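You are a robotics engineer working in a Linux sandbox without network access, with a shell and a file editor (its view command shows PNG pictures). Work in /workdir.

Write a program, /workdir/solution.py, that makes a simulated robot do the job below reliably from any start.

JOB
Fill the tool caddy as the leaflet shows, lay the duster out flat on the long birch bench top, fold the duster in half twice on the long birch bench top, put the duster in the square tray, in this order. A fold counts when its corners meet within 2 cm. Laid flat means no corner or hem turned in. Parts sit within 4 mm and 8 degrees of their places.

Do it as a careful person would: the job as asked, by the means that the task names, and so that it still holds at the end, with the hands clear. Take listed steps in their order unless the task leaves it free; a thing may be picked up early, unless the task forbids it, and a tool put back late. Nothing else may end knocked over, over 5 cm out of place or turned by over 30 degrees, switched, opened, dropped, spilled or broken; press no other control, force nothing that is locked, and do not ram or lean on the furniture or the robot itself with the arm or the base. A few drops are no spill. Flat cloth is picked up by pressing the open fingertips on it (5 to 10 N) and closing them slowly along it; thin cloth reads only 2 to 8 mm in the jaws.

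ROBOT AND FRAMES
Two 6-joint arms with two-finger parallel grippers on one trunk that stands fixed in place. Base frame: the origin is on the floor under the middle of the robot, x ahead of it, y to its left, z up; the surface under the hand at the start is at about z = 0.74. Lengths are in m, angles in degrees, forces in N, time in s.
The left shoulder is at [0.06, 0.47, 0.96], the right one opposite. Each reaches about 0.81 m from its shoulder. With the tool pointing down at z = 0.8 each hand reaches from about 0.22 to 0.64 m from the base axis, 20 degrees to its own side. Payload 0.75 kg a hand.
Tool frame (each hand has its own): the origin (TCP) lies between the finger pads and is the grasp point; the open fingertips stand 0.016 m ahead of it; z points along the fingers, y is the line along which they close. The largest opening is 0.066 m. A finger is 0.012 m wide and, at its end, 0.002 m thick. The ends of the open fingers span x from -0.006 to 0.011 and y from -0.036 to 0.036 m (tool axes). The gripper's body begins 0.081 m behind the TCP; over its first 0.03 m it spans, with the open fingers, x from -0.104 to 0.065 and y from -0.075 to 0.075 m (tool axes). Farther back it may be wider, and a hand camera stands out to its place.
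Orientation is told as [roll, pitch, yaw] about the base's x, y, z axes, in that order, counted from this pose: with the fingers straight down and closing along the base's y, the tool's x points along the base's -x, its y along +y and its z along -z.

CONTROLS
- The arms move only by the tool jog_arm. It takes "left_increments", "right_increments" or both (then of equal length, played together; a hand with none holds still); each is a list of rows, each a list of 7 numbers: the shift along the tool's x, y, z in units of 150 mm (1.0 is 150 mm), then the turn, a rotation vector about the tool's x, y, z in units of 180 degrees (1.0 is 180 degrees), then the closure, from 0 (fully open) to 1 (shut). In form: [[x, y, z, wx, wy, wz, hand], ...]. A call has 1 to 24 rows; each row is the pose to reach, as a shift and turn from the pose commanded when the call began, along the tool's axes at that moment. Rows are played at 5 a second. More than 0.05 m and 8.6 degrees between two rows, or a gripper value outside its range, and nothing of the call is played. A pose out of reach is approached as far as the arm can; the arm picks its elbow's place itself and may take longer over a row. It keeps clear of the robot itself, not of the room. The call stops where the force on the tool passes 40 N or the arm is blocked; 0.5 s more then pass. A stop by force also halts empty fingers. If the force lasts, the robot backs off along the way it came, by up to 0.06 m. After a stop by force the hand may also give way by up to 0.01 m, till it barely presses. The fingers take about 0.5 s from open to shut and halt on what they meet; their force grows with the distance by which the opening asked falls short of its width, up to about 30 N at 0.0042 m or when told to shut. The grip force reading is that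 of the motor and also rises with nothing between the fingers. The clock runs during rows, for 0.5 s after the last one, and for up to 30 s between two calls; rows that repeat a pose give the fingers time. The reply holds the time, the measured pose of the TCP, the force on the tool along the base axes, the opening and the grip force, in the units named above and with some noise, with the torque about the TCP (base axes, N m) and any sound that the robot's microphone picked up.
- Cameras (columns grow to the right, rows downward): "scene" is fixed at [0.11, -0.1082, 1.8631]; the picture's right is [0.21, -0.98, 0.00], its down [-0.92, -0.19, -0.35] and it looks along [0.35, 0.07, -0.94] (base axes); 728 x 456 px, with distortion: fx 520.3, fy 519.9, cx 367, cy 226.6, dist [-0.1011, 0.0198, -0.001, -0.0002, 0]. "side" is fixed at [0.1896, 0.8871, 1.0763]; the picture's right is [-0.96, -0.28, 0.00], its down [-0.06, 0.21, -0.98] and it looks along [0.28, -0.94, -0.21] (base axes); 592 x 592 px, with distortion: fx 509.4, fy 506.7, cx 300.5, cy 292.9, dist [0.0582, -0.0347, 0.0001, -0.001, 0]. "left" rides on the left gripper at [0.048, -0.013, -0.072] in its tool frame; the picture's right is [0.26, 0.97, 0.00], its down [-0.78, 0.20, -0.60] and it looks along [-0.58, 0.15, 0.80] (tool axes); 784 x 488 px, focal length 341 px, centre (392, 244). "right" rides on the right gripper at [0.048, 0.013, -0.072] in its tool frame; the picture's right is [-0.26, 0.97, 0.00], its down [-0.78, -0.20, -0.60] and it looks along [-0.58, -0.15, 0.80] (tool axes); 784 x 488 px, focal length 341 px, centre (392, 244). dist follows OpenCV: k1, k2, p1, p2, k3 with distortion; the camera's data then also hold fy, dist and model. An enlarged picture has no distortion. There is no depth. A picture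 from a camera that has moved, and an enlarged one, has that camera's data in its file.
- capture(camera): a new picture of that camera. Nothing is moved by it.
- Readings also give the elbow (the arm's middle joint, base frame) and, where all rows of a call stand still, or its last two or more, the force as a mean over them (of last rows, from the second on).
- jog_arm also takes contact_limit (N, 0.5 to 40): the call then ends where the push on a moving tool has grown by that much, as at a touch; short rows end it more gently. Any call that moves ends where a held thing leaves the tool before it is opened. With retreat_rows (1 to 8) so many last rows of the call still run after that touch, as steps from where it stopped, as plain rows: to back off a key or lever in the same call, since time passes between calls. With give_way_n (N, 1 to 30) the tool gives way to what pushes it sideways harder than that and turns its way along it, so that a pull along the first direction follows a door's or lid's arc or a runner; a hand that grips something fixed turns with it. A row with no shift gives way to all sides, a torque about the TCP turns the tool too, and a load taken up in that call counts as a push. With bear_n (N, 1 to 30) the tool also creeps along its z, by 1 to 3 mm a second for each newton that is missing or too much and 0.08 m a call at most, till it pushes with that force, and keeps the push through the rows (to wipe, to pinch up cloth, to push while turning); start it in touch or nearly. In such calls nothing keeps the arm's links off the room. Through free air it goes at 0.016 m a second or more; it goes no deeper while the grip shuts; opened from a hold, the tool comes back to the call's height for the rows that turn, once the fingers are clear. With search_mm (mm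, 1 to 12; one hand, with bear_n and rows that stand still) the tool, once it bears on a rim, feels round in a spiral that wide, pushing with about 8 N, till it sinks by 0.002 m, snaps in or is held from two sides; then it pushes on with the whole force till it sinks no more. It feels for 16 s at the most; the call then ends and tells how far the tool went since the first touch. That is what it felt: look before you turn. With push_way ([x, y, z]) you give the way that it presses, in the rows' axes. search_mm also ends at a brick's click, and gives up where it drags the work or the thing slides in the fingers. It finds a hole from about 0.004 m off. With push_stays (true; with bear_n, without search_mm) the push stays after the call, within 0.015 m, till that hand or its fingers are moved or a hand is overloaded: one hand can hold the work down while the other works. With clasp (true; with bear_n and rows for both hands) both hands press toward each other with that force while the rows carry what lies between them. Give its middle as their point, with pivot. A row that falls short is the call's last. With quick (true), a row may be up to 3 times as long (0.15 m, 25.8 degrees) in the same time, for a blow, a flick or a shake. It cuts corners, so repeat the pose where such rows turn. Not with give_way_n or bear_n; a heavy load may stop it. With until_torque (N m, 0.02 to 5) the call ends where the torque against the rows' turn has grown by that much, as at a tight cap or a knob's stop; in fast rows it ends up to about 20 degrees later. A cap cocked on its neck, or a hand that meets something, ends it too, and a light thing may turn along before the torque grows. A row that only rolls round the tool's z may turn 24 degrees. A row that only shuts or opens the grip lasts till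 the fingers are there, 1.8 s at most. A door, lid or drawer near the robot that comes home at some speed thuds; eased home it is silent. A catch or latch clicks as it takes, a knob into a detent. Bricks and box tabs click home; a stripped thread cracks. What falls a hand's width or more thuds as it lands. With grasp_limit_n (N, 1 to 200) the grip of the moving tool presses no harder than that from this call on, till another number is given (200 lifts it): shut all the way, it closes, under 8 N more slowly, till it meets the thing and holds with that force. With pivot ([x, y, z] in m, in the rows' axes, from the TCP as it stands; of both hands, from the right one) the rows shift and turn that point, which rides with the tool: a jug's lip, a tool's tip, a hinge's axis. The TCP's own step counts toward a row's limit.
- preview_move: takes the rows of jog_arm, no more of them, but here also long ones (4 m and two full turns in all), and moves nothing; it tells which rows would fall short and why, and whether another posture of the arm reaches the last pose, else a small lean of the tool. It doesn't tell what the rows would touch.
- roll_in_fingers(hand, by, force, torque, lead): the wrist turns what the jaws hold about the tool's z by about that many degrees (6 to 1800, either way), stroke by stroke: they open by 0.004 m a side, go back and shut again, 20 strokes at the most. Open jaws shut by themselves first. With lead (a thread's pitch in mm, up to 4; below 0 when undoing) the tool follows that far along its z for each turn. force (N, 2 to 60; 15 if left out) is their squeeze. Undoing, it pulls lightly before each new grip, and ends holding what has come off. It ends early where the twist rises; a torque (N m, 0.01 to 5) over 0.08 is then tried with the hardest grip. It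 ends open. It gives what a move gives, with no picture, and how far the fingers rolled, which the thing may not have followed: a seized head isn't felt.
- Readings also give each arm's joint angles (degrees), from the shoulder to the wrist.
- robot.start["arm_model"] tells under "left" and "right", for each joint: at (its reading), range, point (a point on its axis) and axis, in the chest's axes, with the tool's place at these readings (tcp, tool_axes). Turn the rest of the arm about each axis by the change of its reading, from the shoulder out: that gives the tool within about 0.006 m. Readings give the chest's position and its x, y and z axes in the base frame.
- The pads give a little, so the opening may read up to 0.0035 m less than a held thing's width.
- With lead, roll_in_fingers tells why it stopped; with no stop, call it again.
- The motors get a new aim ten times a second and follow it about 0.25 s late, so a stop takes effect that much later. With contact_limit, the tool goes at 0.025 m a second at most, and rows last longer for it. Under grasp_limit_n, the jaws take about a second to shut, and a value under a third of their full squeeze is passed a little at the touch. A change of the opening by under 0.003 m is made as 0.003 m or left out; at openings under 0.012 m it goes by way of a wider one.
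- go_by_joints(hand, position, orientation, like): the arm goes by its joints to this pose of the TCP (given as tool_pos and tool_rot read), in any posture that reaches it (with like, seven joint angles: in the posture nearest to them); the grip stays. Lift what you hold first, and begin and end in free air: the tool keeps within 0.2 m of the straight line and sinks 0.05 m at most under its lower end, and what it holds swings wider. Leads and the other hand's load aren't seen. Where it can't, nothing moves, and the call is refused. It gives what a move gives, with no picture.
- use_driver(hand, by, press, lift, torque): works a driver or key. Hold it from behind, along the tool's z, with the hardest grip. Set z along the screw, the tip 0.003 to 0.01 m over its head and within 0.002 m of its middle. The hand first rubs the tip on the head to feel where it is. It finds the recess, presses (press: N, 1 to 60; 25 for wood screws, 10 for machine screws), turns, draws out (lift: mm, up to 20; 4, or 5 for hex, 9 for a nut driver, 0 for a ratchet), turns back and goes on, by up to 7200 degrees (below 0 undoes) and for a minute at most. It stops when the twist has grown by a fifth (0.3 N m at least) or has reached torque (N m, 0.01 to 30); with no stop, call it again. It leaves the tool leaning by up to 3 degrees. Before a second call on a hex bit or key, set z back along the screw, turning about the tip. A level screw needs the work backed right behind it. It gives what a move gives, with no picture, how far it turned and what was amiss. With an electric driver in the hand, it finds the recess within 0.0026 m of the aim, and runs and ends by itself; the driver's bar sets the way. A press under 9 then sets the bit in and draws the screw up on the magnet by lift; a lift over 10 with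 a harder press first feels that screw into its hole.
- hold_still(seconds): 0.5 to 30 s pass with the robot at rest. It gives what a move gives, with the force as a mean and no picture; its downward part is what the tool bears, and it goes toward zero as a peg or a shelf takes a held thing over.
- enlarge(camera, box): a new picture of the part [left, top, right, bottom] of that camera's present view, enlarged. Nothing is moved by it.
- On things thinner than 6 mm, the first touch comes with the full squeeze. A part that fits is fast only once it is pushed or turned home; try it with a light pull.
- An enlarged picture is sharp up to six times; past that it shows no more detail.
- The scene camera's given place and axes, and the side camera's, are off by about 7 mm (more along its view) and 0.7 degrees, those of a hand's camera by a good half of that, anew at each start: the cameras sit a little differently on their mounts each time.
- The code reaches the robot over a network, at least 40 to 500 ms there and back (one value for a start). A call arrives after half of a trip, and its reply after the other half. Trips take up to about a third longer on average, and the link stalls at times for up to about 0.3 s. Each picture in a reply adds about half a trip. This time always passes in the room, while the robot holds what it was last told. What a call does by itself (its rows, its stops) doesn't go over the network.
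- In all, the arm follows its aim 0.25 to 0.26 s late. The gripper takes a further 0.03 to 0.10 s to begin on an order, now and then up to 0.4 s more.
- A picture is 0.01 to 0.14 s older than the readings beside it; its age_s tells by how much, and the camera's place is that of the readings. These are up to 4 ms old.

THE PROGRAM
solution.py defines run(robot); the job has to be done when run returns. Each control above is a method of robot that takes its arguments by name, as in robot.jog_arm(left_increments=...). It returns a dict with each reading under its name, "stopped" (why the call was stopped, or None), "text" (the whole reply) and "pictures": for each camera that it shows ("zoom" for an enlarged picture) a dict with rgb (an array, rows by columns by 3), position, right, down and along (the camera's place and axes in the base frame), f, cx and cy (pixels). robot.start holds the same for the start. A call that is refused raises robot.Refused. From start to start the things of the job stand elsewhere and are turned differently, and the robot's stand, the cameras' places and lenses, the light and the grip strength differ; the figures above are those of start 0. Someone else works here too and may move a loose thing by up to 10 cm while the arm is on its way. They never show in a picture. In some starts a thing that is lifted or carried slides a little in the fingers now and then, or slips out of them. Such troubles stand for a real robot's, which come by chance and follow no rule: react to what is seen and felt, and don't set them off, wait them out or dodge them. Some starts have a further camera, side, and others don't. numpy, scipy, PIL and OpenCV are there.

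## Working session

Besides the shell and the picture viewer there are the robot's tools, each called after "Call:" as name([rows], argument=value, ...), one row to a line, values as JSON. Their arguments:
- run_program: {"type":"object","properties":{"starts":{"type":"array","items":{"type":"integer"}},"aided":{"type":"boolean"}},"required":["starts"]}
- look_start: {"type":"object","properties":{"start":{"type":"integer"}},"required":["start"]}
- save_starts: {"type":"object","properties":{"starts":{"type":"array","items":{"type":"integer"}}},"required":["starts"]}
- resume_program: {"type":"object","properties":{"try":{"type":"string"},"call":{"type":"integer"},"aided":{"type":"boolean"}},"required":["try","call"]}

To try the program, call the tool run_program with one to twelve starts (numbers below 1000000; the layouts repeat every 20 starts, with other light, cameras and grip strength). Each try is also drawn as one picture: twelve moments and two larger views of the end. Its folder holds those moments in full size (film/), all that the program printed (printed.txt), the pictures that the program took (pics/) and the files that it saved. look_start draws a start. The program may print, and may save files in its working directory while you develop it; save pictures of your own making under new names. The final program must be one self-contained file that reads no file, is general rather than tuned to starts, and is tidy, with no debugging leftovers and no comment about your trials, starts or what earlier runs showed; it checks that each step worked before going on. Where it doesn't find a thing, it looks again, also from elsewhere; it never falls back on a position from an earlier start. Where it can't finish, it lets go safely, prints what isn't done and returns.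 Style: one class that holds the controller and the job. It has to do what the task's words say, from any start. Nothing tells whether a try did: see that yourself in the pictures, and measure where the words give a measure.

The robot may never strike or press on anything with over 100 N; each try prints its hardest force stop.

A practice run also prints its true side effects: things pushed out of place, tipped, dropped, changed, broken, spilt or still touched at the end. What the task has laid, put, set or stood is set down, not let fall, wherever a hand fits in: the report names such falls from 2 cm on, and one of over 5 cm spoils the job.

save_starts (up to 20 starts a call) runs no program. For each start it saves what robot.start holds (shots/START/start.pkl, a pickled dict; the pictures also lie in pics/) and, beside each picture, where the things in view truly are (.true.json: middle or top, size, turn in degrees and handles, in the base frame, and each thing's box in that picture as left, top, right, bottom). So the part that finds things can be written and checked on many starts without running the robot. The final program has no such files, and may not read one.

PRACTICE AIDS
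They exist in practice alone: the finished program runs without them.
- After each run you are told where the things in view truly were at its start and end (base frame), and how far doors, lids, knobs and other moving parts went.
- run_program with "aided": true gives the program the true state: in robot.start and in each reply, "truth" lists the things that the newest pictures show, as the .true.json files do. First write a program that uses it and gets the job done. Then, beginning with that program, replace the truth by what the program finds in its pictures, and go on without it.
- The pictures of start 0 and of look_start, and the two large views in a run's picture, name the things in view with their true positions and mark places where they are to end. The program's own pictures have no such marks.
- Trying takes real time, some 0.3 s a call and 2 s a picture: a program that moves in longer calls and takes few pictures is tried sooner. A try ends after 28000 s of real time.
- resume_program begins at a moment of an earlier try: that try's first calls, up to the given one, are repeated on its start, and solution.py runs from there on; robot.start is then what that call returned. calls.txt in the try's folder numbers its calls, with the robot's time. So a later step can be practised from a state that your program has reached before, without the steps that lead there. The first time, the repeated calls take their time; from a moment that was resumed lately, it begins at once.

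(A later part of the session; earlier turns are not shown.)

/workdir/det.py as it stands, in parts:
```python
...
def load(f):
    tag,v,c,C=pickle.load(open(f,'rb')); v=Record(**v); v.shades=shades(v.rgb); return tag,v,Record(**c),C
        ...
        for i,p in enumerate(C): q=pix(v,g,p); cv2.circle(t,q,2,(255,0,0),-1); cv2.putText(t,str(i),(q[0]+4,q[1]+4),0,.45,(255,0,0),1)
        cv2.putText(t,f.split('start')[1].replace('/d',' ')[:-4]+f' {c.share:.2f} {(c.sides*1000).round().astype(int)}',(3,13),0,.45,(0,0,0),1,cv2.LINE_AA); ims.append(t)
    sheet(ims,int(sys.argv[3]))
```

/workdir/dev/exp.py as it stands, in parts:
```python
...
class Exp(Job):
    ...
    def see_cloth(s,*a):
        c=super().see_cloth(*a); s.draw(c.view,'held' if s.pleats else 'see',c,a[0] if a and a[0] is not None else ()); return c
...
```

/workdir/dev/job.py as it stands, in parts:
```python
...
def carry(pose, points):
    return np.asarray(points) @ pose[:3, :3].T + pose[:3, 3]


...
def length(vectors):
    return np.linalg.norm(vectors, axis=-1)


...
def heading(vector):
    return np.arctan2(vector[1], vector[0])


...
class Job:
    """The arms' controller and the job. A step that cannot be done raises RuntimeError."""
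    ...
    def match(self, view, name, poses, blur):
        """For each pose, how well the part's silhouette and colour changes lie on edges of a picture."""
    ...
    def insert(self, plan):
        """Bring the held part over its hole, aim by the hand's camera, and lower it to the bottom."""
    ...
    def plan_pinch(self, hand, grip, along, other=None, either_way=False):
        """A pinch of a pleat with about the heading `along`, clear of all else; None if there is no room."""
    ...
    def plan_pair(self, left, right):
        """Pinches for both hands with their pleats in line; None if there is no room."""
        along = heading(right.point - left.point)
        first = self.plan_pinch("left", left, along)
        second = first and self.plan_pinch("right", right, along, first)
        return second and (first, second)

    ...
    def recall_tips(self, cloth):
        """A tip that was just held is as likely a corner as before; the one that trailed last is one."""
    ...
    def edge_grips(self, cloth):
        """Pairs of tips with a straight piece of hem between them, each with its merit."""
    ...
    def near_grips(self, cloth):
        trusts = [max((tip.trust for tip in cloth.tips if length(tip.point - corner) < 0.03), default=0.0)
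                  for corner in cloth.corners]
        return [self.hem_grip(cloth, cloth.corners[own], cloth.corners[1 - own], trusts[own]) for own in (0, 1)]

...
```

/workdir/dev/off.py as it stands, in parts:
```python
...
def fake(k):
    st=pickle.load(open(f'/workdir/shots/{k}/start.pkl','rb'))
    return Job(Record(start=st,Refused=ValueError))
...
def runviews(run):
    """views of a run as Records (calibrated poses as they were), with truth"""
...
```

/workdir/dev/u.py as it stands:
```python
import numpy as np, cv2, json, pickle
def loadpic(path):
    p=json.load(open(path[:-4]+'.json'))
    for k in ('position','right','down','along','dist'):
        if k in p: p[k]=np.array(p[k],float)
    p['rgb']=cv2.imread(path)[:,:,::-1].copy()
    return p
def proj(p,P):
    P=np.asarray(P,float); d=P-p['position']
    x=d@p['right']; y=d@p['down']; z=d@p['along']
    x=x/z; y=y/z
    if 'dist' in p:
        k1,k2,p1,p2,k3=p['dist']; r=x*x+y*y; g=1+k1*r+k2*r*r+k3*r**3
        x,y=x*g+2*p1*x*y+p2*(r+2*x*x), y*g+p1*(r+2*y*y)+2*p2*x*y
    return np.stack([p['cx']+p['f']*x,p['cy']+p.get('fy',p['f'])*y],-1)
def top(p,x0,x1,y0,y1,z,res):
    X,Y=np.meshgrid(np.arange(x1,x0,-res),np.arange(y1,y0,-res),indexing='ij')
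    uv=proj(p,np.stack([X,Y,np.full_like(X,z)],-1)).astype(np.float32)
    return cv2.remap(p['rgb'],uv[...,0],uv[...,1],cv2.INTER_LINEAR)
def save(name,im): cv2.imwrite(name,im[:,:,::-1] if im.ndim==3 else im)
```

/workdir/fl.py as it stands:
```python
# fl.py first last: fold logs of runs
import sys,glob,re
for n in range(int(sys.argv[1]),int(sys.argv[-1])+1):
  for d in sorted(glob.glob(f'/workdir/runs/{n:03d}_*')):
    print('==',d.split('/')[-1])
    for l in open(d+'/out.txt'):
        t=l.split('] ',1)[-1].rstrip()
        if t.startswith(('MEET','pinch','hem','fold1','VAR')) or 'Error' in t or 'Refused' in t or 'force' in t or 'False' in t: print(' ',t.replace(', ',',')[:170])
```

View /workdir/v/a.png

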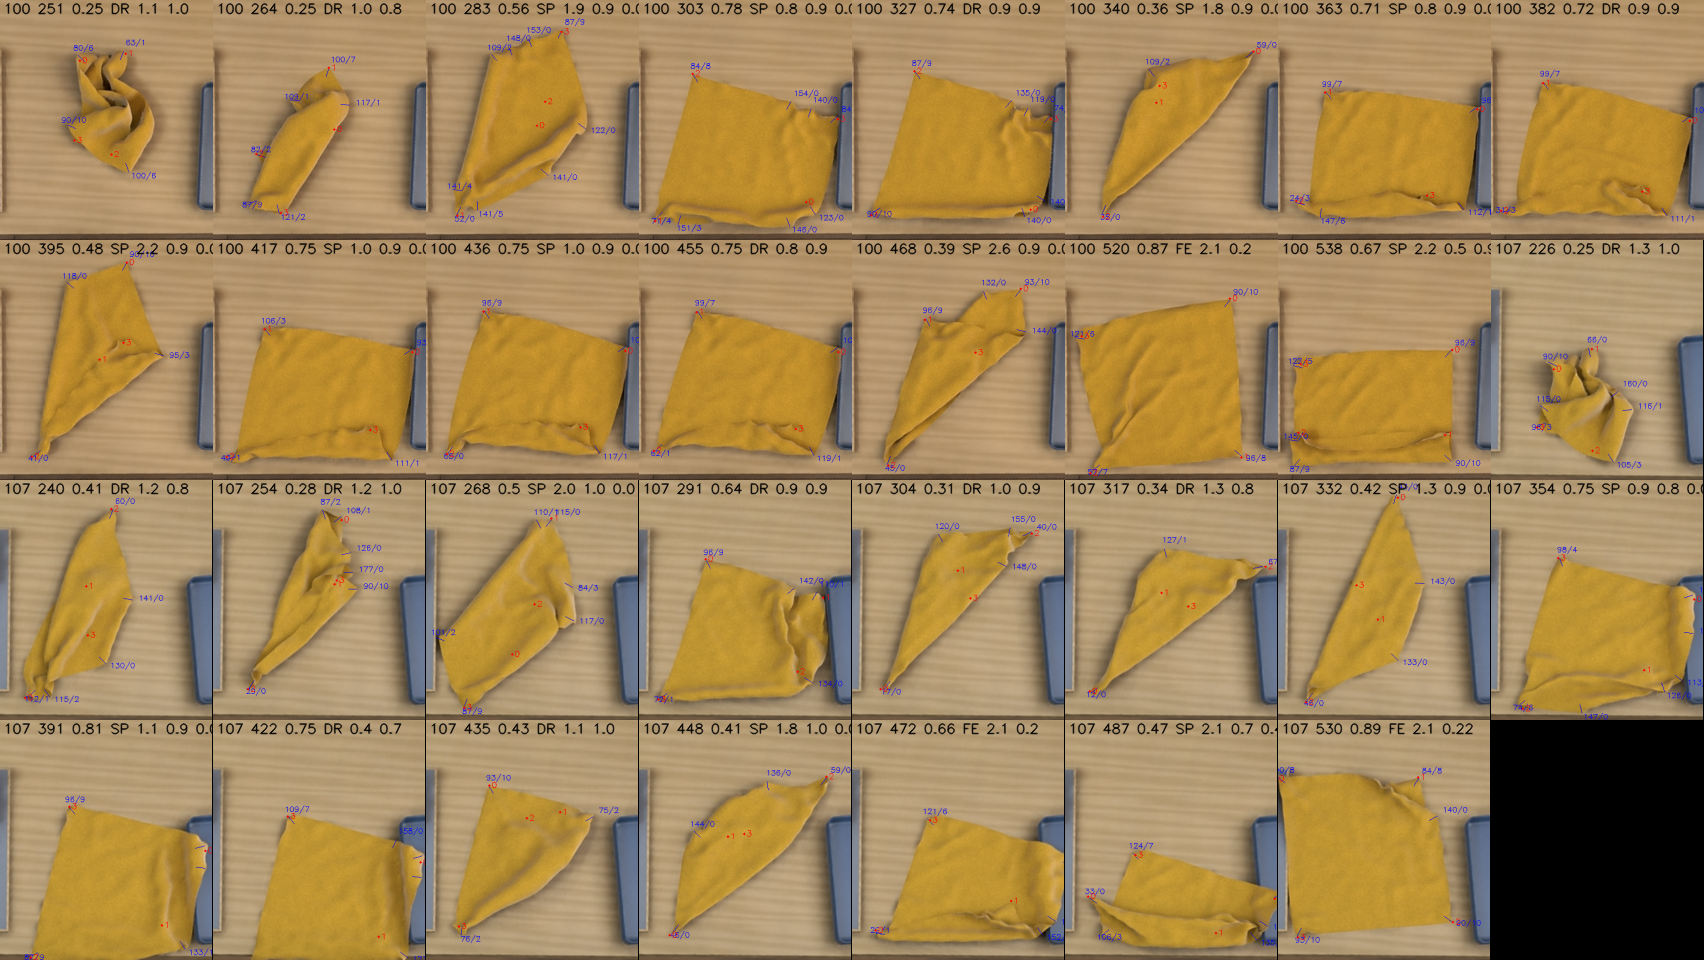

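```bash
cd /workdir; cat dev/off.py; cat parts/40_caddy.py | sed -n 1,75p; grep -n "def look_down" -A28 parts/20_camera.py; ls runs/070_start100 | head -30; ls runs/070_start100/pics | tail -3
```

```text
# offline helpers
import sys; sys.path.insert(0,'/workdir/dev')
import json,glob,pickle,time,warnings
from job import *
from u import loadpic,save
np.set_printoptions(precision=1,suppress=True,linewidth=200)
def fake(k):
    st=pickle.load(open(f'/workdir/shots/{k}/start.pkl','rb'))
    return Job(Record(start=st,Refused=ValueError))
def truth(k): return json.load(open(f'/workdir/shots/{k}/pics/000_scene.true.json'))['things']
def thing(ts,name): return [t for t in ts if t['name']==name][0]
def runviews(run):
    """views of a run as Records (calibrated poses as they were), with truth"""
    log,views,keep=pickle.load(open(f'/workdir/runs/{run}/log.pkl','rb')); out=[]
    fs=[f for f in sorted(glob.glob(f'/workdir/runs/{run}/pics/*.png'),key=lambda f:int(f.split('/')[-1].split('_')[0])) if '/000_' not in f]
    vs=views[1:]; fs=fs[len(fs)-len(vs):]
    for e,f in zip(vs,fs):
        if e is None: continue
        n,d,tr,w=e
        v=Record(**d); v.rgb=cv2.imread(f)[:,:,::-1].copy(); v.shades=shades(v.rgb); v.n=n; v.blurred={}; v.truth=tr; v.width=w; v.file=f; out.append(v)
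    return out,keep,log

    # ---- Filling the caddy ----

    def floor(self, points):
        """The height of the caddy, the board or the bench under points."""
        return np.select([(np.abs(carry(np.linalg.inv(pose), points)[..., :2]) < size[:2] / 2).all(-1)
                          for pose, size in ((self.caddy, CADDY), (self.board, BOARD + 0.01))],
                         [CADDY_TOP, BOARD_TOP], BENCH)

    def gripper(self, width):
        """Points on the outside of the gripper, in the tool's frame."""
        fingers = [(x, side * (width / 2 + out), FINGERTIP - back)
                   for back in np.linspace(0, 0.07, 9) for side in (-1, 1)
                   for x in np.linspace(-0.004 - 0.35 * back, 0.007 + 0.3 * back, 3)
                   for out in (0, 0.001 + 0.36 * back)]
        gap = product([0], np.linspace(-width / 2, width / 2, 7), [FINGERTIP])
        rail = product((-0.024, 0.034), np.linspace(-0.08, 0.08, 9), (-0.068, -0.1))
        camera = product((0.04, 0.07), (-0.027, 0, 0.027), (-0.066, -0.098))
        motor = product((-0.12, -0.09, -0.06), (-0.025, 0, 0.025), (-0.09, -0.14))
        wrist = [0.055 * spoke - back * UP for spoke in circle(8) for back in (0.15, 0.24)]
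        return np.array([*fingers, *gap, *rail, *camera, *motor, *wrist])

    def clearance(self, points, name=None):
        """How far sets of points stay from all that stands on the bench but the named part."""
        caddy, board, tray = (carry(np.linalg.inv(pose), points) for pose in (self.caddy, self.board, self.tray))
        heights = points[..., 2]
        gaps = [np.maximum((np.abs(caddy[..., :2]) - CADDY[:2] / 2).max(-1), heights - CADDY_TOP + 0.003),
                np.maximum((np.abs(board[..., :2]) - BOARD[:2] / 2).max(-1), heights - BOARD_TOP + 0.003),
                np.maximum(np.abs(np.abs(tray[..., :2]).max(-1) - 0.111) - 0.005, heights - BENCH - TRAY[2]),
                heights - BENCH + 0.012, 0.165 - caddy[..., 0],
                np.maximum(points[..., 0] - STAND[0], heights - STAND[1])]
        for other, pose in self.parts.items():
            for height, radius, material in PARTS[other] * (other != name):
                middle = carry(pose, height * UP)
                gaps.append(np.maximum(
                    length(points[..., :2] - middle[:2]) - radius * (1.3 if material == "cream" else 1),
                    points[..., 2] - middle[2] - radius * length(pose[2, :2])))
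        return np.min(gaps, axis=(0, -1))

    def best_stance(self, hand, name, poses, width):
        """Of some tool poses, the one that is most easily reached from above, and its cost."""
        easy = [(min(self.slack(hand, pose, shifted(pose, 0.07 * UP)), 0.25), pose) for pose in poses]
        easy = [(slack, pose) for slack, pose in easy if slack > 0.0]
        if not easy:
            return np.inf, None
        points = self.gripper(width)
        room = self.clearance(np.array([carry(pose, points) for _, pose in easy]), name)
        costs = [np.inf if gap < 0.001 else 4 * max(0.0, 1 - gap / 0.014) ** 2 + 2 * (1 - slack / 0.25) ** 2
                 + 0.1 * self.inverse(hand, pose)[5] ** 2 for gap, (slack, pose) in zip(room, easy)]
        return min(costs), easy[np.argmin(costs)][1]

    def plan_transfer(self, name, goals, leans):
        """The best hand and grip for taking a part from where it is to one of some poses."""
        part, radius = self.parts[name], self.shapes[name].radius
        spins = [spin(angle * DEGREE) for angle in range(0, 360, 90 if name == "dropper" else 15)]
        lying = part[2, 2] < 0.7
        plans = []
        for hand, lean, drop in product(HANDS, np.array(leans) * DEGREE, (0.014, 0.004) if lying else [0]):
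            grip = frame((GRIP_HEIGHT - drop) * UP, pointing(0, lean))
            if lying:
                spare = radius - 0.005 - FINGERTIP * abs(np.sin(lean))
                grip = shifted(grip, [np.sign(lean) * min(0, spare), 0, 0])
            starts = [part @ turned @ grip for turned in ([spin(0), spin(np.pi)] if lying else spins)]
            cost, start = self.best_stance(hand, name, starts, 2 * radius + 0.016)
            if cost < np.inf:
                ends = [goal @ turned @ grip for goal in goals for turned in spins]
                more, end = self.best_stance(hand, name, ends, 2 * radius + 0.012)
                if end is not None:
                    plans.append(Record(cost=cost + more + 5 * (abs(lean) - 0.17) ** 2 - 100 * drop,
                                        hand=hand, name=name, width=2 * radius, start=start,
                                        goal=end @ np.linalg.inv(start) @ part))
        return min((plan for plan in plans if plan.cost < np.inf), key=lambda plan: plan.cost, default=None)

    def free_spots(self, name):
        """Places on the board where a part can be stood clear of the others."""
28:    def look_down(self, low, high):
29-        """An enlarged scene picture of the bench between two corners."""
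30-        corners = [(x, y, z) for x in (low[0], high[0]) for y in (low[1], high[1])
31-                   for z in (BENCH, BENCH + 0.09)]
32-        size = self.scene.rgb.shape[1::-1]
33-        pixels = np.clip(project(self.scene, corners, self.camera_pose(self.scene)), 0, size)
34-        box = np.r_[pixels.min(0), pixels.max(0)].astype(int).tolist()
35-        return self.view("scene", self.call("enlarge", camera="scene", box=box)["pictures"]["zoom"])
36-
37-    def search_caddy(self, view, low, high, yaws, leeway):
38-        """Seek the pattern of rings and dark holes on the level of the caddy's top.
39-
40-        Tells how well it matches, the caddy's pose, and where each ring was seen.
41-        """
42-        cell = 0.0015
43-        grid = ground(low, high, CADDY_TOP, cell)
44-        plan = sample(view.shades, project(view, grid))
45-        plan = np.where(np.isnan(plan), np.float32([*WOOD, 5.0]), plan)
46-        dark = cv2.filter2D(plan[..., 2], -1, annulus(0.020, 0.024, cell) - annulus(0, 0.009, cell))
47-        marks = {name: 0.15 * np.clip(dark, 0, 0.8) for name in HOLES}
48-        for name, (radius, tint) in RINGS.items():
49-            tinted = plan[..., :2] @ np.float32(np.array(tint) / np.dot(tint, tint))
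50-            ridge = annulus(radius - 0.0015, radius + 0.0015, cell)
51-            sides = (annulus(radius + 0.004, radius + 0.007, cell), annulus(0, radius - 0.004, cell))
52-            marks[name] = marks[name] + np.minimum(*[cv2.filter2D(tinted, -1, ridge - side)
53-                                                     for side in sides]).clip(0, 0.3)
54-        width = 2 * round(leeway / cell) + 1
55-        spread = {name: cv2.dilate(mark, np.ones((width, width))) + 0.1 * mark
56-                  for name, mark in marks.items()}
caddy.pkl
cal.pkl
calls.txt
d596_raw1.pkl
film
film.png
flat0.pkl
it251.pkl
it264.pkl
it283.pkl
it303.pkl
it327.pkl
it340.pkl
it363.pkl
it382.pkl
it395.pkl
it417.pkl
it436.pkl
it455.pkl
it468.pkl
it490.pkl
it538.pkl
it567.pkl
log.pkl
out.txt
pics
printed.txt
s251_see.png
s264_see.png
s283_see.png
656_zoom.png
673_zoom.json
673_zoom.png
```

```bash
cd /workdir; cat > dev/lays.py <<'E'
# offline: the cloth as seen before each lay of a run
from off import *
import re,os
def lays(run):
    views,keep,log=runviews(run); k=int(run.split('start')[1])%20; j=fake(k)
    byn={}
    for v in views: byn[v.n]=v
    last=None; mark=None
    for l in open(f'/workdir/runs/{run}/out.txt'):
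        m=re.match(r'\[(\d+) .*?\] (\S+) ?(.*)',l)
        if not m: continue
        n,w,rest=m.groups()
        if w=='see': last=int(n)
        if w=='MARK' and rest.startswith('it'): mark=rest
        if w in('DRAG','SPREAD','FETCH','TURN') and last:
            vars(j).update(pickle.load(open(f'/workdir/runs/{run}/{mark}.pkl','rb'))[1])
            v=byn[last]; j.look_down=lambda a,b,v=v:v; j.park=lambda *a:None; j.pleats={}; j.say=lambda *a:None
            c=Job.see_cloth(j); C=carry(j.fix,[t for t in v.truth if t['name']=='duster'][0]['own_corners'])
            yield last,w+' '+rest,j,c,C
E
cat > t10.py <<'E'
import sys; sys.path.insert(0,'/workdir/dev')
from lays import *
for run in sys.argv[1:]:
    for n,act,j,c,C in lays(run):
        if c.share<.55: continue
        j.recall_tips(c); print(run[-3:],n,f'{c.share:.2f}',act,'near',bool(j.plan_pair(*j.near_grips(c))))
        for w in sorted(j.edge_grips(c),key=lambda w:-w.merit)[:3]:
            L,R=w.grips; al=heading(R.point-L.point); f=lambda g:((g.point-j.origin)[:2]*[1000,-1000]).round().astype(int).tolist()+[int(length(C-g.point).min()*1000)]
            print('    ',f'{w.merit:.1f}',f(L),f(R),'L',bool(j.plan_pinch('left',L,al)),'R',bool(j.plan_pinch('right',R,al)),'both',bool(j.plan_pair(L,R)))
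E
python t10.py 070_start100 070_start101 070_start107 070_start108 070_start106
```

```text
100 283 0.56 SPREAD 1.9 0.9 0.0 near False
     1.2 [21, 28, 18] [284, 92, 121] L True R True both True
     1.1 [284, 92, 121] [21, 28, 18] L False R True both False
     1.1 [329, 221, 15] [93, 197, 78] L False R True both False
100 303 0.78 SPREAD 0.8 0.9 0.0 near True
     2.4 [255, 84, 16] [183, 319, 21] L False R True both False
     2.3 [183, 319, 21] [255, 84, 16] L False R True both False
     2.0 [14, 6, 21] [246, 69, 17] L True R True both False
100 327 0.74 DRAG 0.9 0.9 near True
     2.2 [253, 86, 15] [24, 14, 21] L False R True both False
     2.2 [24, 14, 21] [253, 86, 15] L True R True both False
     2.1 [261, 101, 16] [184, 324, 18] L False R True both False
100 363 0.71 SPREAD 0.8 0.9 0.0 near True
     2.5 [227, 76, 21] [203, 319, 27] L False R True both False
     2.5 [203, 319, 27] [227, 76, 21] L False R True both False
     1.3 [30, 10, 24] [216, 58, 17] L True R True both False
100 382 0.72 DRAG 0.9 0.9 near True
     2.3 [243, 82, 19] [186, 319, 29] L False R True both False
     2.3 [186, 319, 29] [243, 82, 19] L False R True both False
     1.6 [14, 0, 15] [233, 65, 17] L True R True both False
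100 417 0.75 SPREAD 1.0 0.9 0.0 near True
     2.3 [233, 82, 23] [199, 318, 29] L False R True both False
     2.3 [199, 318, 29] [233, 82, 23] L False R True both False
     1.9 [2, 3, 17] [220, 64, 21] L True R True both False
100 436 0.75 SPREAD 1.0 0.9 0.0 near True
     2.3 [263, 94, 20] [205, 321, 33] L False R True both False
     2.2 [24, 15, 25] [253, 76, 18] L True R True both False
     2.2 [253, 76, 18] [24, 15, 25] L False R True both False
100 455 0.75 DRAG 0.8 0.9 near True
     2.1 [262, 95, 22] [203, 320, 34] L False R True both False
     2.1 [28, 8, 21] [254, 76, 18] L True R True both False
     2.0 [254, 76, 18] [28, 8, 21] L False R True both False
100 520 0.87 FETCH 2.1 0.2 near True
     2.5 [285, 257, 18] [228, 1, 12] L False R True both False
     2.4 [228, 1, 12] [285, 257, 18] L False R True both False
     2.2 [274, 274, 18] [19, 292, 18] L False R True both False
100 538 0.67 SPREAD 2.2 0.5 0.9 near True
     2.4 [193, 271, 19] [174, 10, 11] L False R True both False
     2.3 [174, 10, 11] [193, 271, 19] L True R True both True
     0.8 [181, 287, 17] [8, 286, 45] L False R True both False
101 282 0.75 FETCH 2.4 0.16 near True
     2.8 [209, 275, 17] [199, 21, 16] L False R True both False
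     2.7 [199, 21, 16] [209, 275, 17] L False R True both False
     1.3 [184, 7, 15] [0, 5, 22] L False R True both False
101 444 0.82 DRAG 0.7 0.9 near False
     2.6 [202, 46, 18] [209, 294, 14] L False R True both False
     2.5 [209, 294, 14] [202, 46, 18] L False R True both False
     2.0 [188, 30, 3] [-37, 21, 36] L False R True both False
101 486 0.56 SPREAD 1.1 0.9 0.9 near True
     2.5 [180, 95, 17] [99, 323, 23] L False R True both False
     2.4 [99, 323, 23] [180, 95, 17] L False R True both False
     1.7 [180, 94, 17] [73, 338, 7] L False R False both False
101 511 0.74 DRAG 0.6 0.9 near False
     2.0 [-39, 277, 20] [211, 286, 17] L False R True both False
     2.0 [211, 286, 17] [-39, 277, 20] L False R True both False
     1.6 [-25, 48, 37] [204, 58, 42] L False R True both False
101 522 0.57 DRAG 1.4 0.9 near False
     2.0 [166, 33, 35] [-25, 222, 100] L False R True both False
     2.0 [-25, 222, 100] [166, 33, 35] L False R True both False
     1.9 [158, 19, 36] [-18, -16, 85] L True R True both False
107 291 0.64 DRAG 0.9 0.9 near True
     2.3 [15, 18, 21] [238, 92, 17] L True R False both False
     2.2 [238, 92, 17] [15, 18, 21] L True R True both False
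     0.8 [246, 109, 17] [189, 286, 24] L False R True both False
107 354 0.75 SPREAD 0.9 0.8 0.0 near True
     2.1 [1, 26, 21] [241, 92, 16] L True R False both False
     2.0 [241, 92, 16] [1, 26, 21] L True R True both False
     1.3 [250, 111, 18] [196, 327, 23] L False R False both False
107 391 0.81 SPREAD 1.1 0.9 0.0 near False
     2.2 [-21, 38, 18] [224, 101, 17] L True R True both False
     2.2 [224, 101, 17] [-21, 38, 18] L True R True both False
     2.1 [235, 113, 15] [172, 333, 20] L False R True both False
107 422 0.75 DRAG 0.4 0.7 near False
     2.0 [205, 116, 19] [-37, 52, 27] L True R True both False
     1.9 [-37, 52, 27] [205, 116, 19] L True R True both False
     1.9 [213, 125, 18] [148, 338, 23] L False R True both False
107 472 0.66 FETCH 2.1 0.2 near True
     2.3 [150, 359, 17] [220, 123, 14] L False R True both False
     2.3 [220, 123, 14] [150, 359, 17] L False R True both False
     1.6 [12, 22, 14] [202, 108, 18] L True R True both False
107 530 0.89 FETCH 2.1 0.22 near True
     2.5 [293, -11, 26] [286, 214, 17] L False R True both False
     2.5 [286, 214, 17] [293, -11, 26] L False R False both False
     2.2 [18, 2, 18] [279, -25, 21] L True R False both False
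108 313 0.66 DRAG 1.0 1.0 near True
     1.4 [226, 273, 18] [195, 73, 46] L False R True both False
     1.3 [213, 287, 17] [0, 292, 3] L False R True both False
     1.2 [195, 73, 46] [226, 273, 18] L False R True both False
108 352 0.69 SPREAD 2.1 1.0 0.9 near True
     2.1 [229, 114, 14] [169, 342, 17] L False R True both False
     2.1 [12, 17, 16] [221, 96, 17] L True R True both True
     2.1 [221, 96, 17] [12, 17, 16] L False R True both False
108 410 0.88 DRAG 0.3 1.0 near False
     2.1 [-15, 265, 17] [237, 314, 17] L False R False both False
     2.1 [237, 314, 17] [-15, 265, 17] L False R True both False
     1.9 [254, 300, 16] [254, 46, 28] L False R True both False
108 486 0.74 FETCH 2.8 0.16 near True
     2.8 [204, 20, 17] [216, 276, 16] L False R True both False
     2.8 [216, 276, 16] [204, 20, 17] L False R True both False
     1.4 [190, 8, 17] [12, 11, 17] L False R True both False
108 549 0.90 DRAG 0.2 0.4 near False
     2.0 [260, 242, 12] [200, 2, 22] L False R True both False
     2.0 [200, 2, 22] [260, 242, 12] L False R True both False
     1.8 [0, 295, 19] [242, 259, 19] L False R True both False
108 611 0.65 DRAG 1.2 0.9 near True
     1.1 [194, 68, 17] [169, 309, 33] L False R True both False
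     1.1 [169, 309, 33] [194, 68, 17] L False R True both False
     0.9 [0, 12, 12] [202, 79, 19] L True R True both True
106 291 0.57 SPREAD 1.4 1.0 0.7 near True
     1.8 [156, 328, 3] [218, 129, 19] L False R True both False
     1.8 [218, 129, 19] [156, 328, 3] L False R False both False
     1.4 [36, 23, 27] [208, 108, 15] L True R True both True
106 338 0.91 DRAG 0.6 1.0 near False
     3.1 [315, 292, 18] [286, 36, 15] L False R False both False
     3.1 [286, 36, 15] [315, 292, 18] L False R False both False
     2.3 [30, 59, 24] [270, 24, 17] L True R True both False
106 352 0.55 SPREAD 2.0 1.0 0.0 near True
     1.3 [19, 45, 20] [181, 272, 118] L True R True both True
     1.1 [181, 272, 118] [19, 45, 20] L False R True both False
     0.9 [319, 257, 18] [165, 35, 110] L False R True both False
106 376 0.62 SPREAD 2.2 1.0 0.7 near True
     2.1 [37, 11, 27] [236, 129, 18] L True R True both True
     2.1 [236, 129, 18] [37, 11, 27] L False R True both False
     1.1 [236, 129, 18] [58, 18, 45] L False R True both False
```

```bash
cd /workdir; cat det.py fv.py; python fl.py 70 | grep -A40 -E "== 070_start(105|106)" | grep -E "==|hem|MEET|fold1" | tail -32; python det.py "070*" raw1 3 0.6
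```

```text
# det.py RUNPAT tags cols cell_mm: rectified closeups
import sys; sys.path.insert(0,'/workdir/dev')
from off import *
import os
def load(f):
    tag,v,c,C=pickle.load(open(f,'rb')); v=Record(**v); v.shades=shades(v.rgb); return tag,v,Record(**c),C
def files(pats,tags): return [f for p in pats.split(',') for f in sorted(glob.glob(f'/workdir/runs/{p}/d*.pkl')) if f.split('_')[-1][:-4] in tags.split(',')]
def rect(v,mid,half,cell,z=.745):
    g=ground(mid[:2]-half,mid[:2]+half,z,cell)[::-1,::-1]
    return g,np.ascontiguousarray(np.nan_to_num(sample(v.rgb.astype(np.float32),project(v,g))).astype(np.uint8))
def sheet(ims,cols):
    h=max(i.shape[0] for i in ims); w=max(i.shape[1] for i in ims); M=np.zeros((-(-len(ims)//cols)*h,cols*w,3),np.uint8)
    for i,im in enumerate(ims): M[i//cols*h:,i%cols*w:][:im.shape[0],:im.shape[1]]=im
    os.path.exists("/workdir/v/a.png") and os.remove("/workdir/v/a.png")
    cv2.imwrite('/workdir/v/a.png',M[:,:,::-1])
def pix(v,g,p):
    eye=v.pose[:3,3]; q=eye+(p-eye)*(g[0,0,2]-eye[2])/(p[2]-eye[2]); cell=g[0,0,0]-g[1,0,0]
    return (int((g[0,0,1]-q[1])/cell),int((g[0,0,0]-q[0])/cell))
if __name__=='__main__':
    ims=[]; cell=float(sys.argv[4])/1000
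    for f in files(sys.argv[1],sys.argv[2]):
        tag,v,c,C=load(f); g,t=rect(v,c.middle,np.array([.1,.175 if tag[-1]=='1' else .11]),cell)
        for i,p in enumerate(C): q=pix(v,g,p); cv2.circle(t,q,2,(255,0,0),-1); cv2.putText(t,str(i),(q[0]+4,q[1]+4),0,.45,(255,0,0),1)
        cv2.putText(t,f.split('start')[1].replace('/d',' ')[:-4]+f' {c.share:.2f} {(c.sides*1000).round().astype(int)}',(3,13),0,.45,(0,0,0),1,cv2.LINE_AA); ims.append(t)
    sheet(ims,int(sys.argv[3]))
# fv.py RUNPAT: fold error vectors (x ahead, y left, z) relative to the bottom corner
import sys,glob,re,json,numpy as np
f=lambda v:'(%3d%4d%3d)'%tuple(v)
for pat in sys.argv[1].split(','):
  for o in sorted(glob.glob(f'/workdir/runs/{pat}/out.txt'),key=lambda o:(o.split('/')[-2][:3],int(o.split('start')[1].split('/')[0]))):
    order=None; line=''; name=o.split('/')[-2].replace('_start','/')
    for l in open(o):
        m=re.search(r'MEET (\w+) .*open \S+ (\[\[.*\]\])',l)
        if not m: continue
        tag,C=m[1],np.array(json.loads(m[2]))*[1,-1,1]
        if tag=='flat':
            if line: print(name,line)
            line=''; near=np.argsort(C[:,0])[:2]; far=np.argsort(C[:,0])[2:]
            order=[far[C[far,1].argmax()],near[C[near,1].argmax()],near[C[near,1].argmin()],far[C[far,1].argmin()]]; line+='L'+''.join(map(str,order))
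        elif order is None: continue
        elif tag in sys.argv[2].split(','):
            C=C[order]
            if tag[-1]=='1': line+=f' {tag}'+f(C[1]-C[0])+f(C[2]-C[3])
            else: line+=f' {tag}'+''.join(f(c-C[0]) for c in C[1:])+'=%d'%np.linalg.norm(C[:,None]-C,axis=-1).max()
    if line: print(name,line)
== 070_start105
  hems [ 75.  165.1] -19 0.266
  hems [45.6 44.2] 2 0.256
  hem sides [283.4 278.6] [[-2,13],[11,289],[290,279],[280,-7]]
  MEET flat open 0.96 [[281,-8,4],[2,9,13],[9,289,2],[289,281,1]]
  hems [13.   5.7]
  fold1 l tip [133.  56.  13.] corner [ -4. -29.   3.] r tip [134. 256.   9.] corner [ 3. 33. 24.]
  MEET raw1 10:31 32:30 open 0.51 [[148,8,4],[168,31,1],[174,292,1],[145,300,1]]
  MEET s 10:35 32:29 open 0.52 [[145,5,4],[171,28,1],[174,287,1],[146,296,1]]
  MEET s 10:38 32:29 open 0.52 [[144,4,4],[172,30,1],[174,287,1],[146,296,1]]
  MEET s 10:38 32:30 open 0.51 [[144,4,4],[171,30,1],[175,285,1],[146,293,1]]
  MEET s 10:38 32:29 open 0.5 [[144,4,4],[172,30,1],[172,285,2],[144,292,1]]
== 070_start106
  hems [ 83.2 156. ] -15 0.266
  hems [36.2 38.1] -1 0.244
  hems [ 43.  169.7] -29 0.266
  hems [37.9 26.6] 1 0.243
  hem sides [287.9 284.8] [[-4,4],[18,288],[302,268],[284,-15]]
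  MEET flat open 0.96 [[16,287,6],[-5,3,4],[285,-17,1],[297,266,15]]
  hems [14.2 14.7]
  fold1 l tip [154.  42.   7.] corner [-15. -22.  -5.] r tip [157. 253.   9.] corner [ 1. 13. 20.]
  MEET raw1 21:31 30:16 open 0.48 [[180,282,16],[183,13,25],[172,-3,1],[165,287,12]]
  MEET s 21:26 30:16 open 0.5 [[181,279,15],[185,7,19],[169,-4,1],[166,285,12]]
  MEET s 21:24 30:16 open 0.5 [[181,279,15],[183,3,16],[166,-6,1],[166,284,12]]
  MEET s 21:24 30:9 open 0.5 [[180,281,9],[183,3,16],[166,-6,1],[172,284,8]]
  MEET s 21:24 30:6 open 0.5 [[175,280,5],[183,3,16],[167,-6,1],[169,281,4]]
== 070_start107
  hems [ 49.3 140.3] -15 0.266
```

View /workdir/v/a.png

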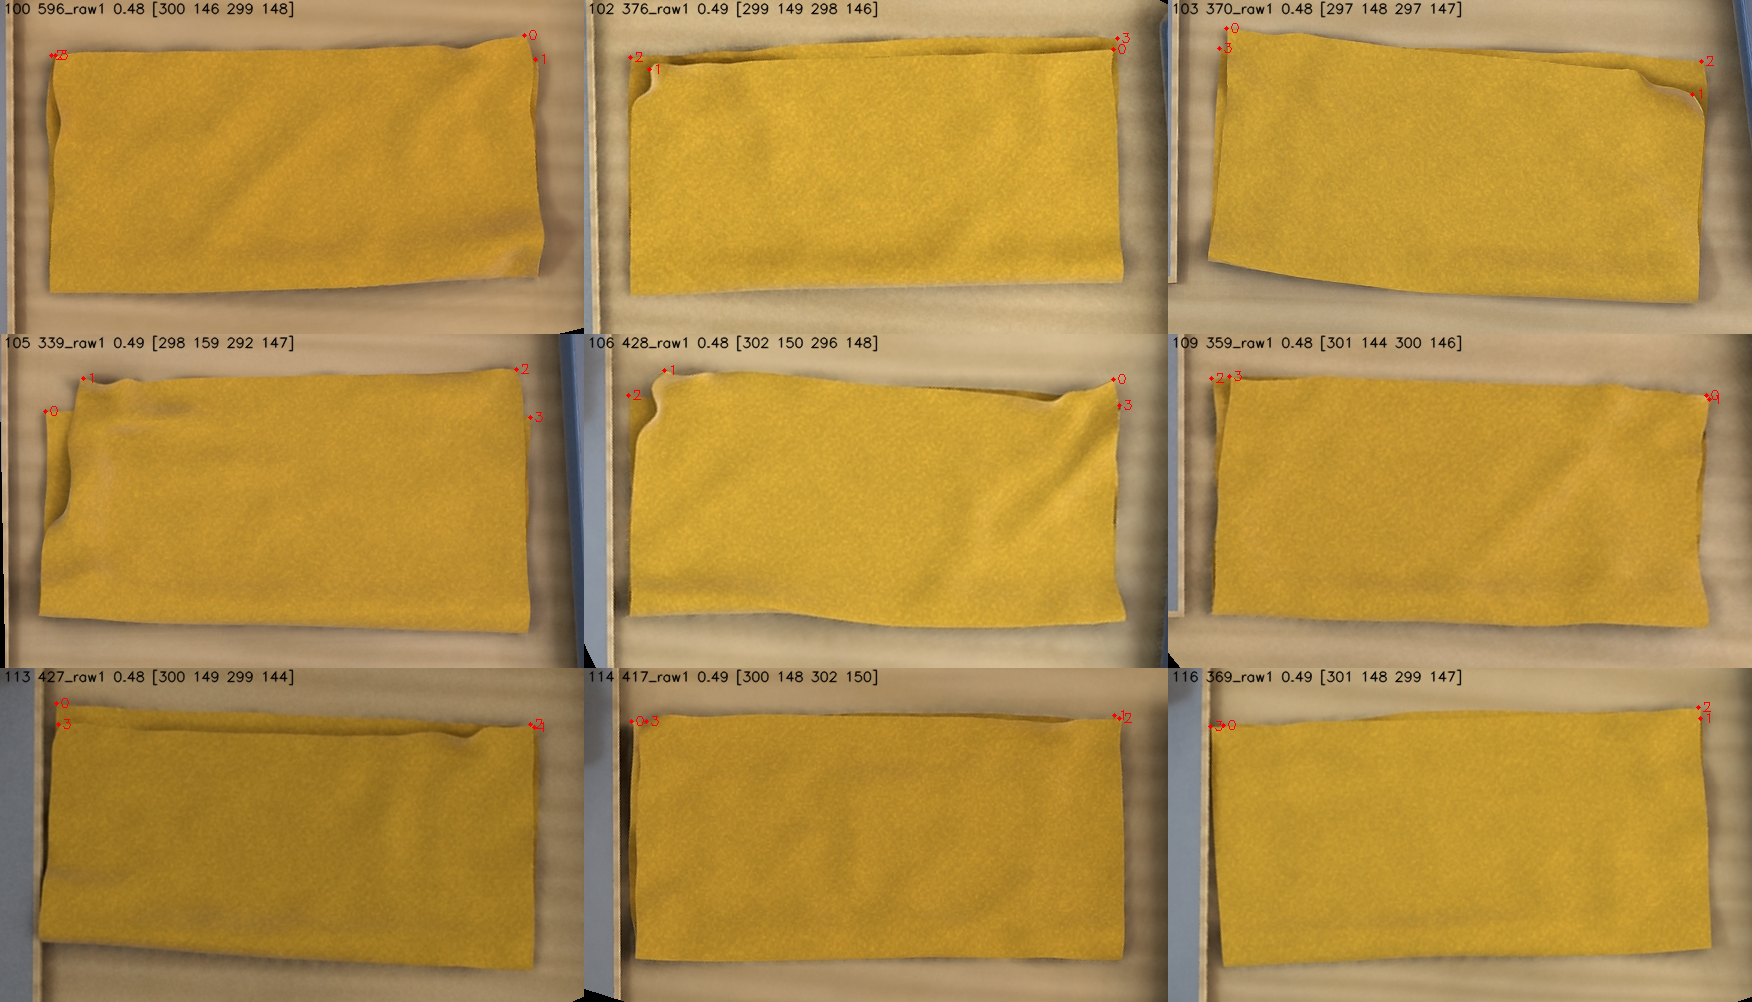

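```bash
cd /workdir; cat > t11.py <<'E'
import glob,re,json,numpy as np
np.set_printoptions(precision=2,suppress=True,linewidth=200)
rows=[]
for o in sorted(glob.glob('/workdir/runs/0[4-7]*/out.txt')):
    L=[l.split('] ',1)[-1].strip() for l in open(o)]
    for i,l in enumerate(L):
        if l.startswith('hem sides'):
            S=np.array(re.search(r'\[(.*?)\]',l)[1].split(),float); blk=L[i:i+40]
            g=lambda p:next((x for x in blk if x.startswith(p)),None)
            if not(g('hems') and g('MEET raw1') and g('fold1')): continue
            H=np.array(re.search(r'\[(.*?)\]',g('hems'))[1].split(),float)
            cs=lambda l:np.array(json.loads(re.search(r'(\[\[.*\]\])',l)[1]))
            C=cs(g('MEET flat')); near=np.argsort(C[:,0])[:2]; far=np.argsort(C[:,0])[2:]
            od=[far[C[far,1].argmin()],near[C[near,1].argmin()],near[C[near,1].argmax()],far[C[far,1].argmax()]]
            R=cs(g('MEET raw1'))[od]; ss=[x for x in blk[blk.index(g('MEET raw1')):][:7] if x.startswith('MEET s')]
            if not ss: continue
            F=cs(ss[-1])[od]; C=C[od]; ts=[np.linalg.norm(C[0]-C[1]),np.linalg.norm(C[2]-C[3])]
            P=[x.split() for x in blk if x.startswith('pinch')][:2]
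            for k,(t,b) in enumerate(((1,0),(2,3))):
                rows.append([S[k],H[k],ts[k],*(R[t]-R[b]),*(F[t]-F[b]),k])
                print(o.split('/')[-2].replace('_start','/'),'LR'[k],'side %.0f true %.0f hem %.0f'%(S[k],ts[k],H[k]),'raw',R[t]-R[b],'fin',F[t]-F[b],'c',od[t],P[k][4],P[k][6],P[k][-1])
A=np.array(rows); A=A[np.abs(A[:,6])<40]; X=np.c_[A[:,0]-290,A[:,1]-15,np.ones(len(A))]; w=np.linalg.lstsq(X,A[:,6],rcond=None)[0]; print(w,A[:,6].std(),(A[:,6]-X@w).std(),len(A))
E
python t11.py
```

```text
045/0 L side 280 true 285 hem 6 raw [-10  11   8] fin [-8  3 12] c 3 40 7/0 1.6
045/0 R side 288 true 292 hem 7 raw [ 13 -17   6] fin [ 13 -15   3] c 0 43 7/15 1.6
046/1 L side 283 true 283 hem 18 raw [-7  8  2] fin [-6  4  1] c 3 24 14/-15 2.6
046/1 R side 278 true 284 hem 19 raw [-12   6  -1] fin [-13   5   4] c 0 41 2/0 1.8
047/4 L side 287 true 288 hem 16 raw [11  1  4] fin [11 -2  2] c 0 33 7/0 1.7
047/4 R side 280 true 282 hem 13 raw [-17 -15  29] fin [-3 -6 16] c 3 27 7/15 1.7
049/65 L side 284 true 287 hem 19 raw [0 1 8] fin [2 0 6] c 1 42 7/0 1.8
049/65 R side 291 true 293 hem 11 raw [15 -2 -3] fin [14 -3 -2] c 2 41 7/0 1.4
049/67 L side 283 true 291 hem 4 raw [ 3 -3  0] fin [ 3 -3  0] c 0 47 2/0 1.4
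049/67 R side 286 true 290 hem 11 raw [ 4 -2 -1] fin [ 3 -5  0] c 1 41 14/0 1.8
049/71 L side 283 true 286 hem 11 raw [ 4 -5  4] fin [ 4 -2  3] c 2 37 14/0 1.5
049/71 R side 287 true 288 hem 25 raw [ 1 -7  8] fin [ 1 -6  5] c 1 40 2/0 1.9
049/78 L side 280 true 283 hem 18 raw [-28  34   5] fin [22 26 17] c 2 21 21/0 2.0
049/78 R side 288 true 289 hem 14 raw [-36  -4   7] fin [16 -6  0] c 1 41 2/0 1.7
070/100 L side 288 true 289 hem 15 raw [-2  3 12] fin [-1  1  9] c 3 36 7/0 1.5
070/100 R side 279 true 280 hem 12 raw [14 -6  0] fin [14 -7 -2] c 0 36 28/0 1.9
070/102 L side 285 true 288 hem 12 raw [-6 12 15] fin [ 0  5 10] c 1 36 7/0 1.6
070/102 R side 292 true 294 hem 10 raw [-6 -4  7] fin [-3 -4  1] c 0 37 28/0 1.6
070/103 L side 280 true 280 hem 4 raw [11  4  3] fin [12  3  1] c 0 34 14/0 1.4
070/103 R side 291 true 294 hem 20 raw [-24 -10  25] fin [-9 -1  7] c 1 31 2/0 1.4
070/105 L side 283 true 280 hem 13 raw [20 23 -3] fin [28 26 -3] c 1 28 2/0 1.8
070/105 R side 279 true 280 hem 6 raw [29 -8  0] fin [28 -7  1] c 2 41 28/0 1.5
070/106 L side 288 true 291 hem 14 raw [11 16 24] fin [16  9 15] c 1 33 2/0 1.6
070/106 R side 285 true 282 hem 15 raw [15 -5  4] fin [ 6 -1  1] c 0 26 21/0 1.4
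070/109 L side 282 true 285 hem 10 raw [0 8 9] fin [2 5 9] c 3 34 21/0 1.6
070/109 R side 282 true 276 hem 16 raw [ 2 -2  1] fin [ 2 -2  1] c 0 35 2/0 1.6
070/113 L side 287 true 294 hem 12 raw [-15   3   7] fin [-10   4   7] c 3 31 2/0 1.4
070/113 R side 291 true 292 hem 28 raw [ 0 -3  8] fin [ 1 -1  3] c 2 34 28/0 6.1
070/114 L side 284 true 286 hem 6 raw [ 2  9 -6] fin [ 4  5 -3] c 3 42 2/0 1.5
070/114 R side 290 true 294 hem 26 raw [-3  2  4] fin [-2  4  0] c 2 38 28/0 1.9
070/116 L side 281 true 289 hem 6 raw [-2 -8  4] fin [-3 -1  3] c 3 39 2/0 1.5
070/116 R side 281 true 284 hem 21 raw [ 5 -2  5] fin [ 6 -2  1] c 2 38 28/0 1.7
[-0.14 -0.33  3.56] 10.162546125356577 9.903527827310231 32
```

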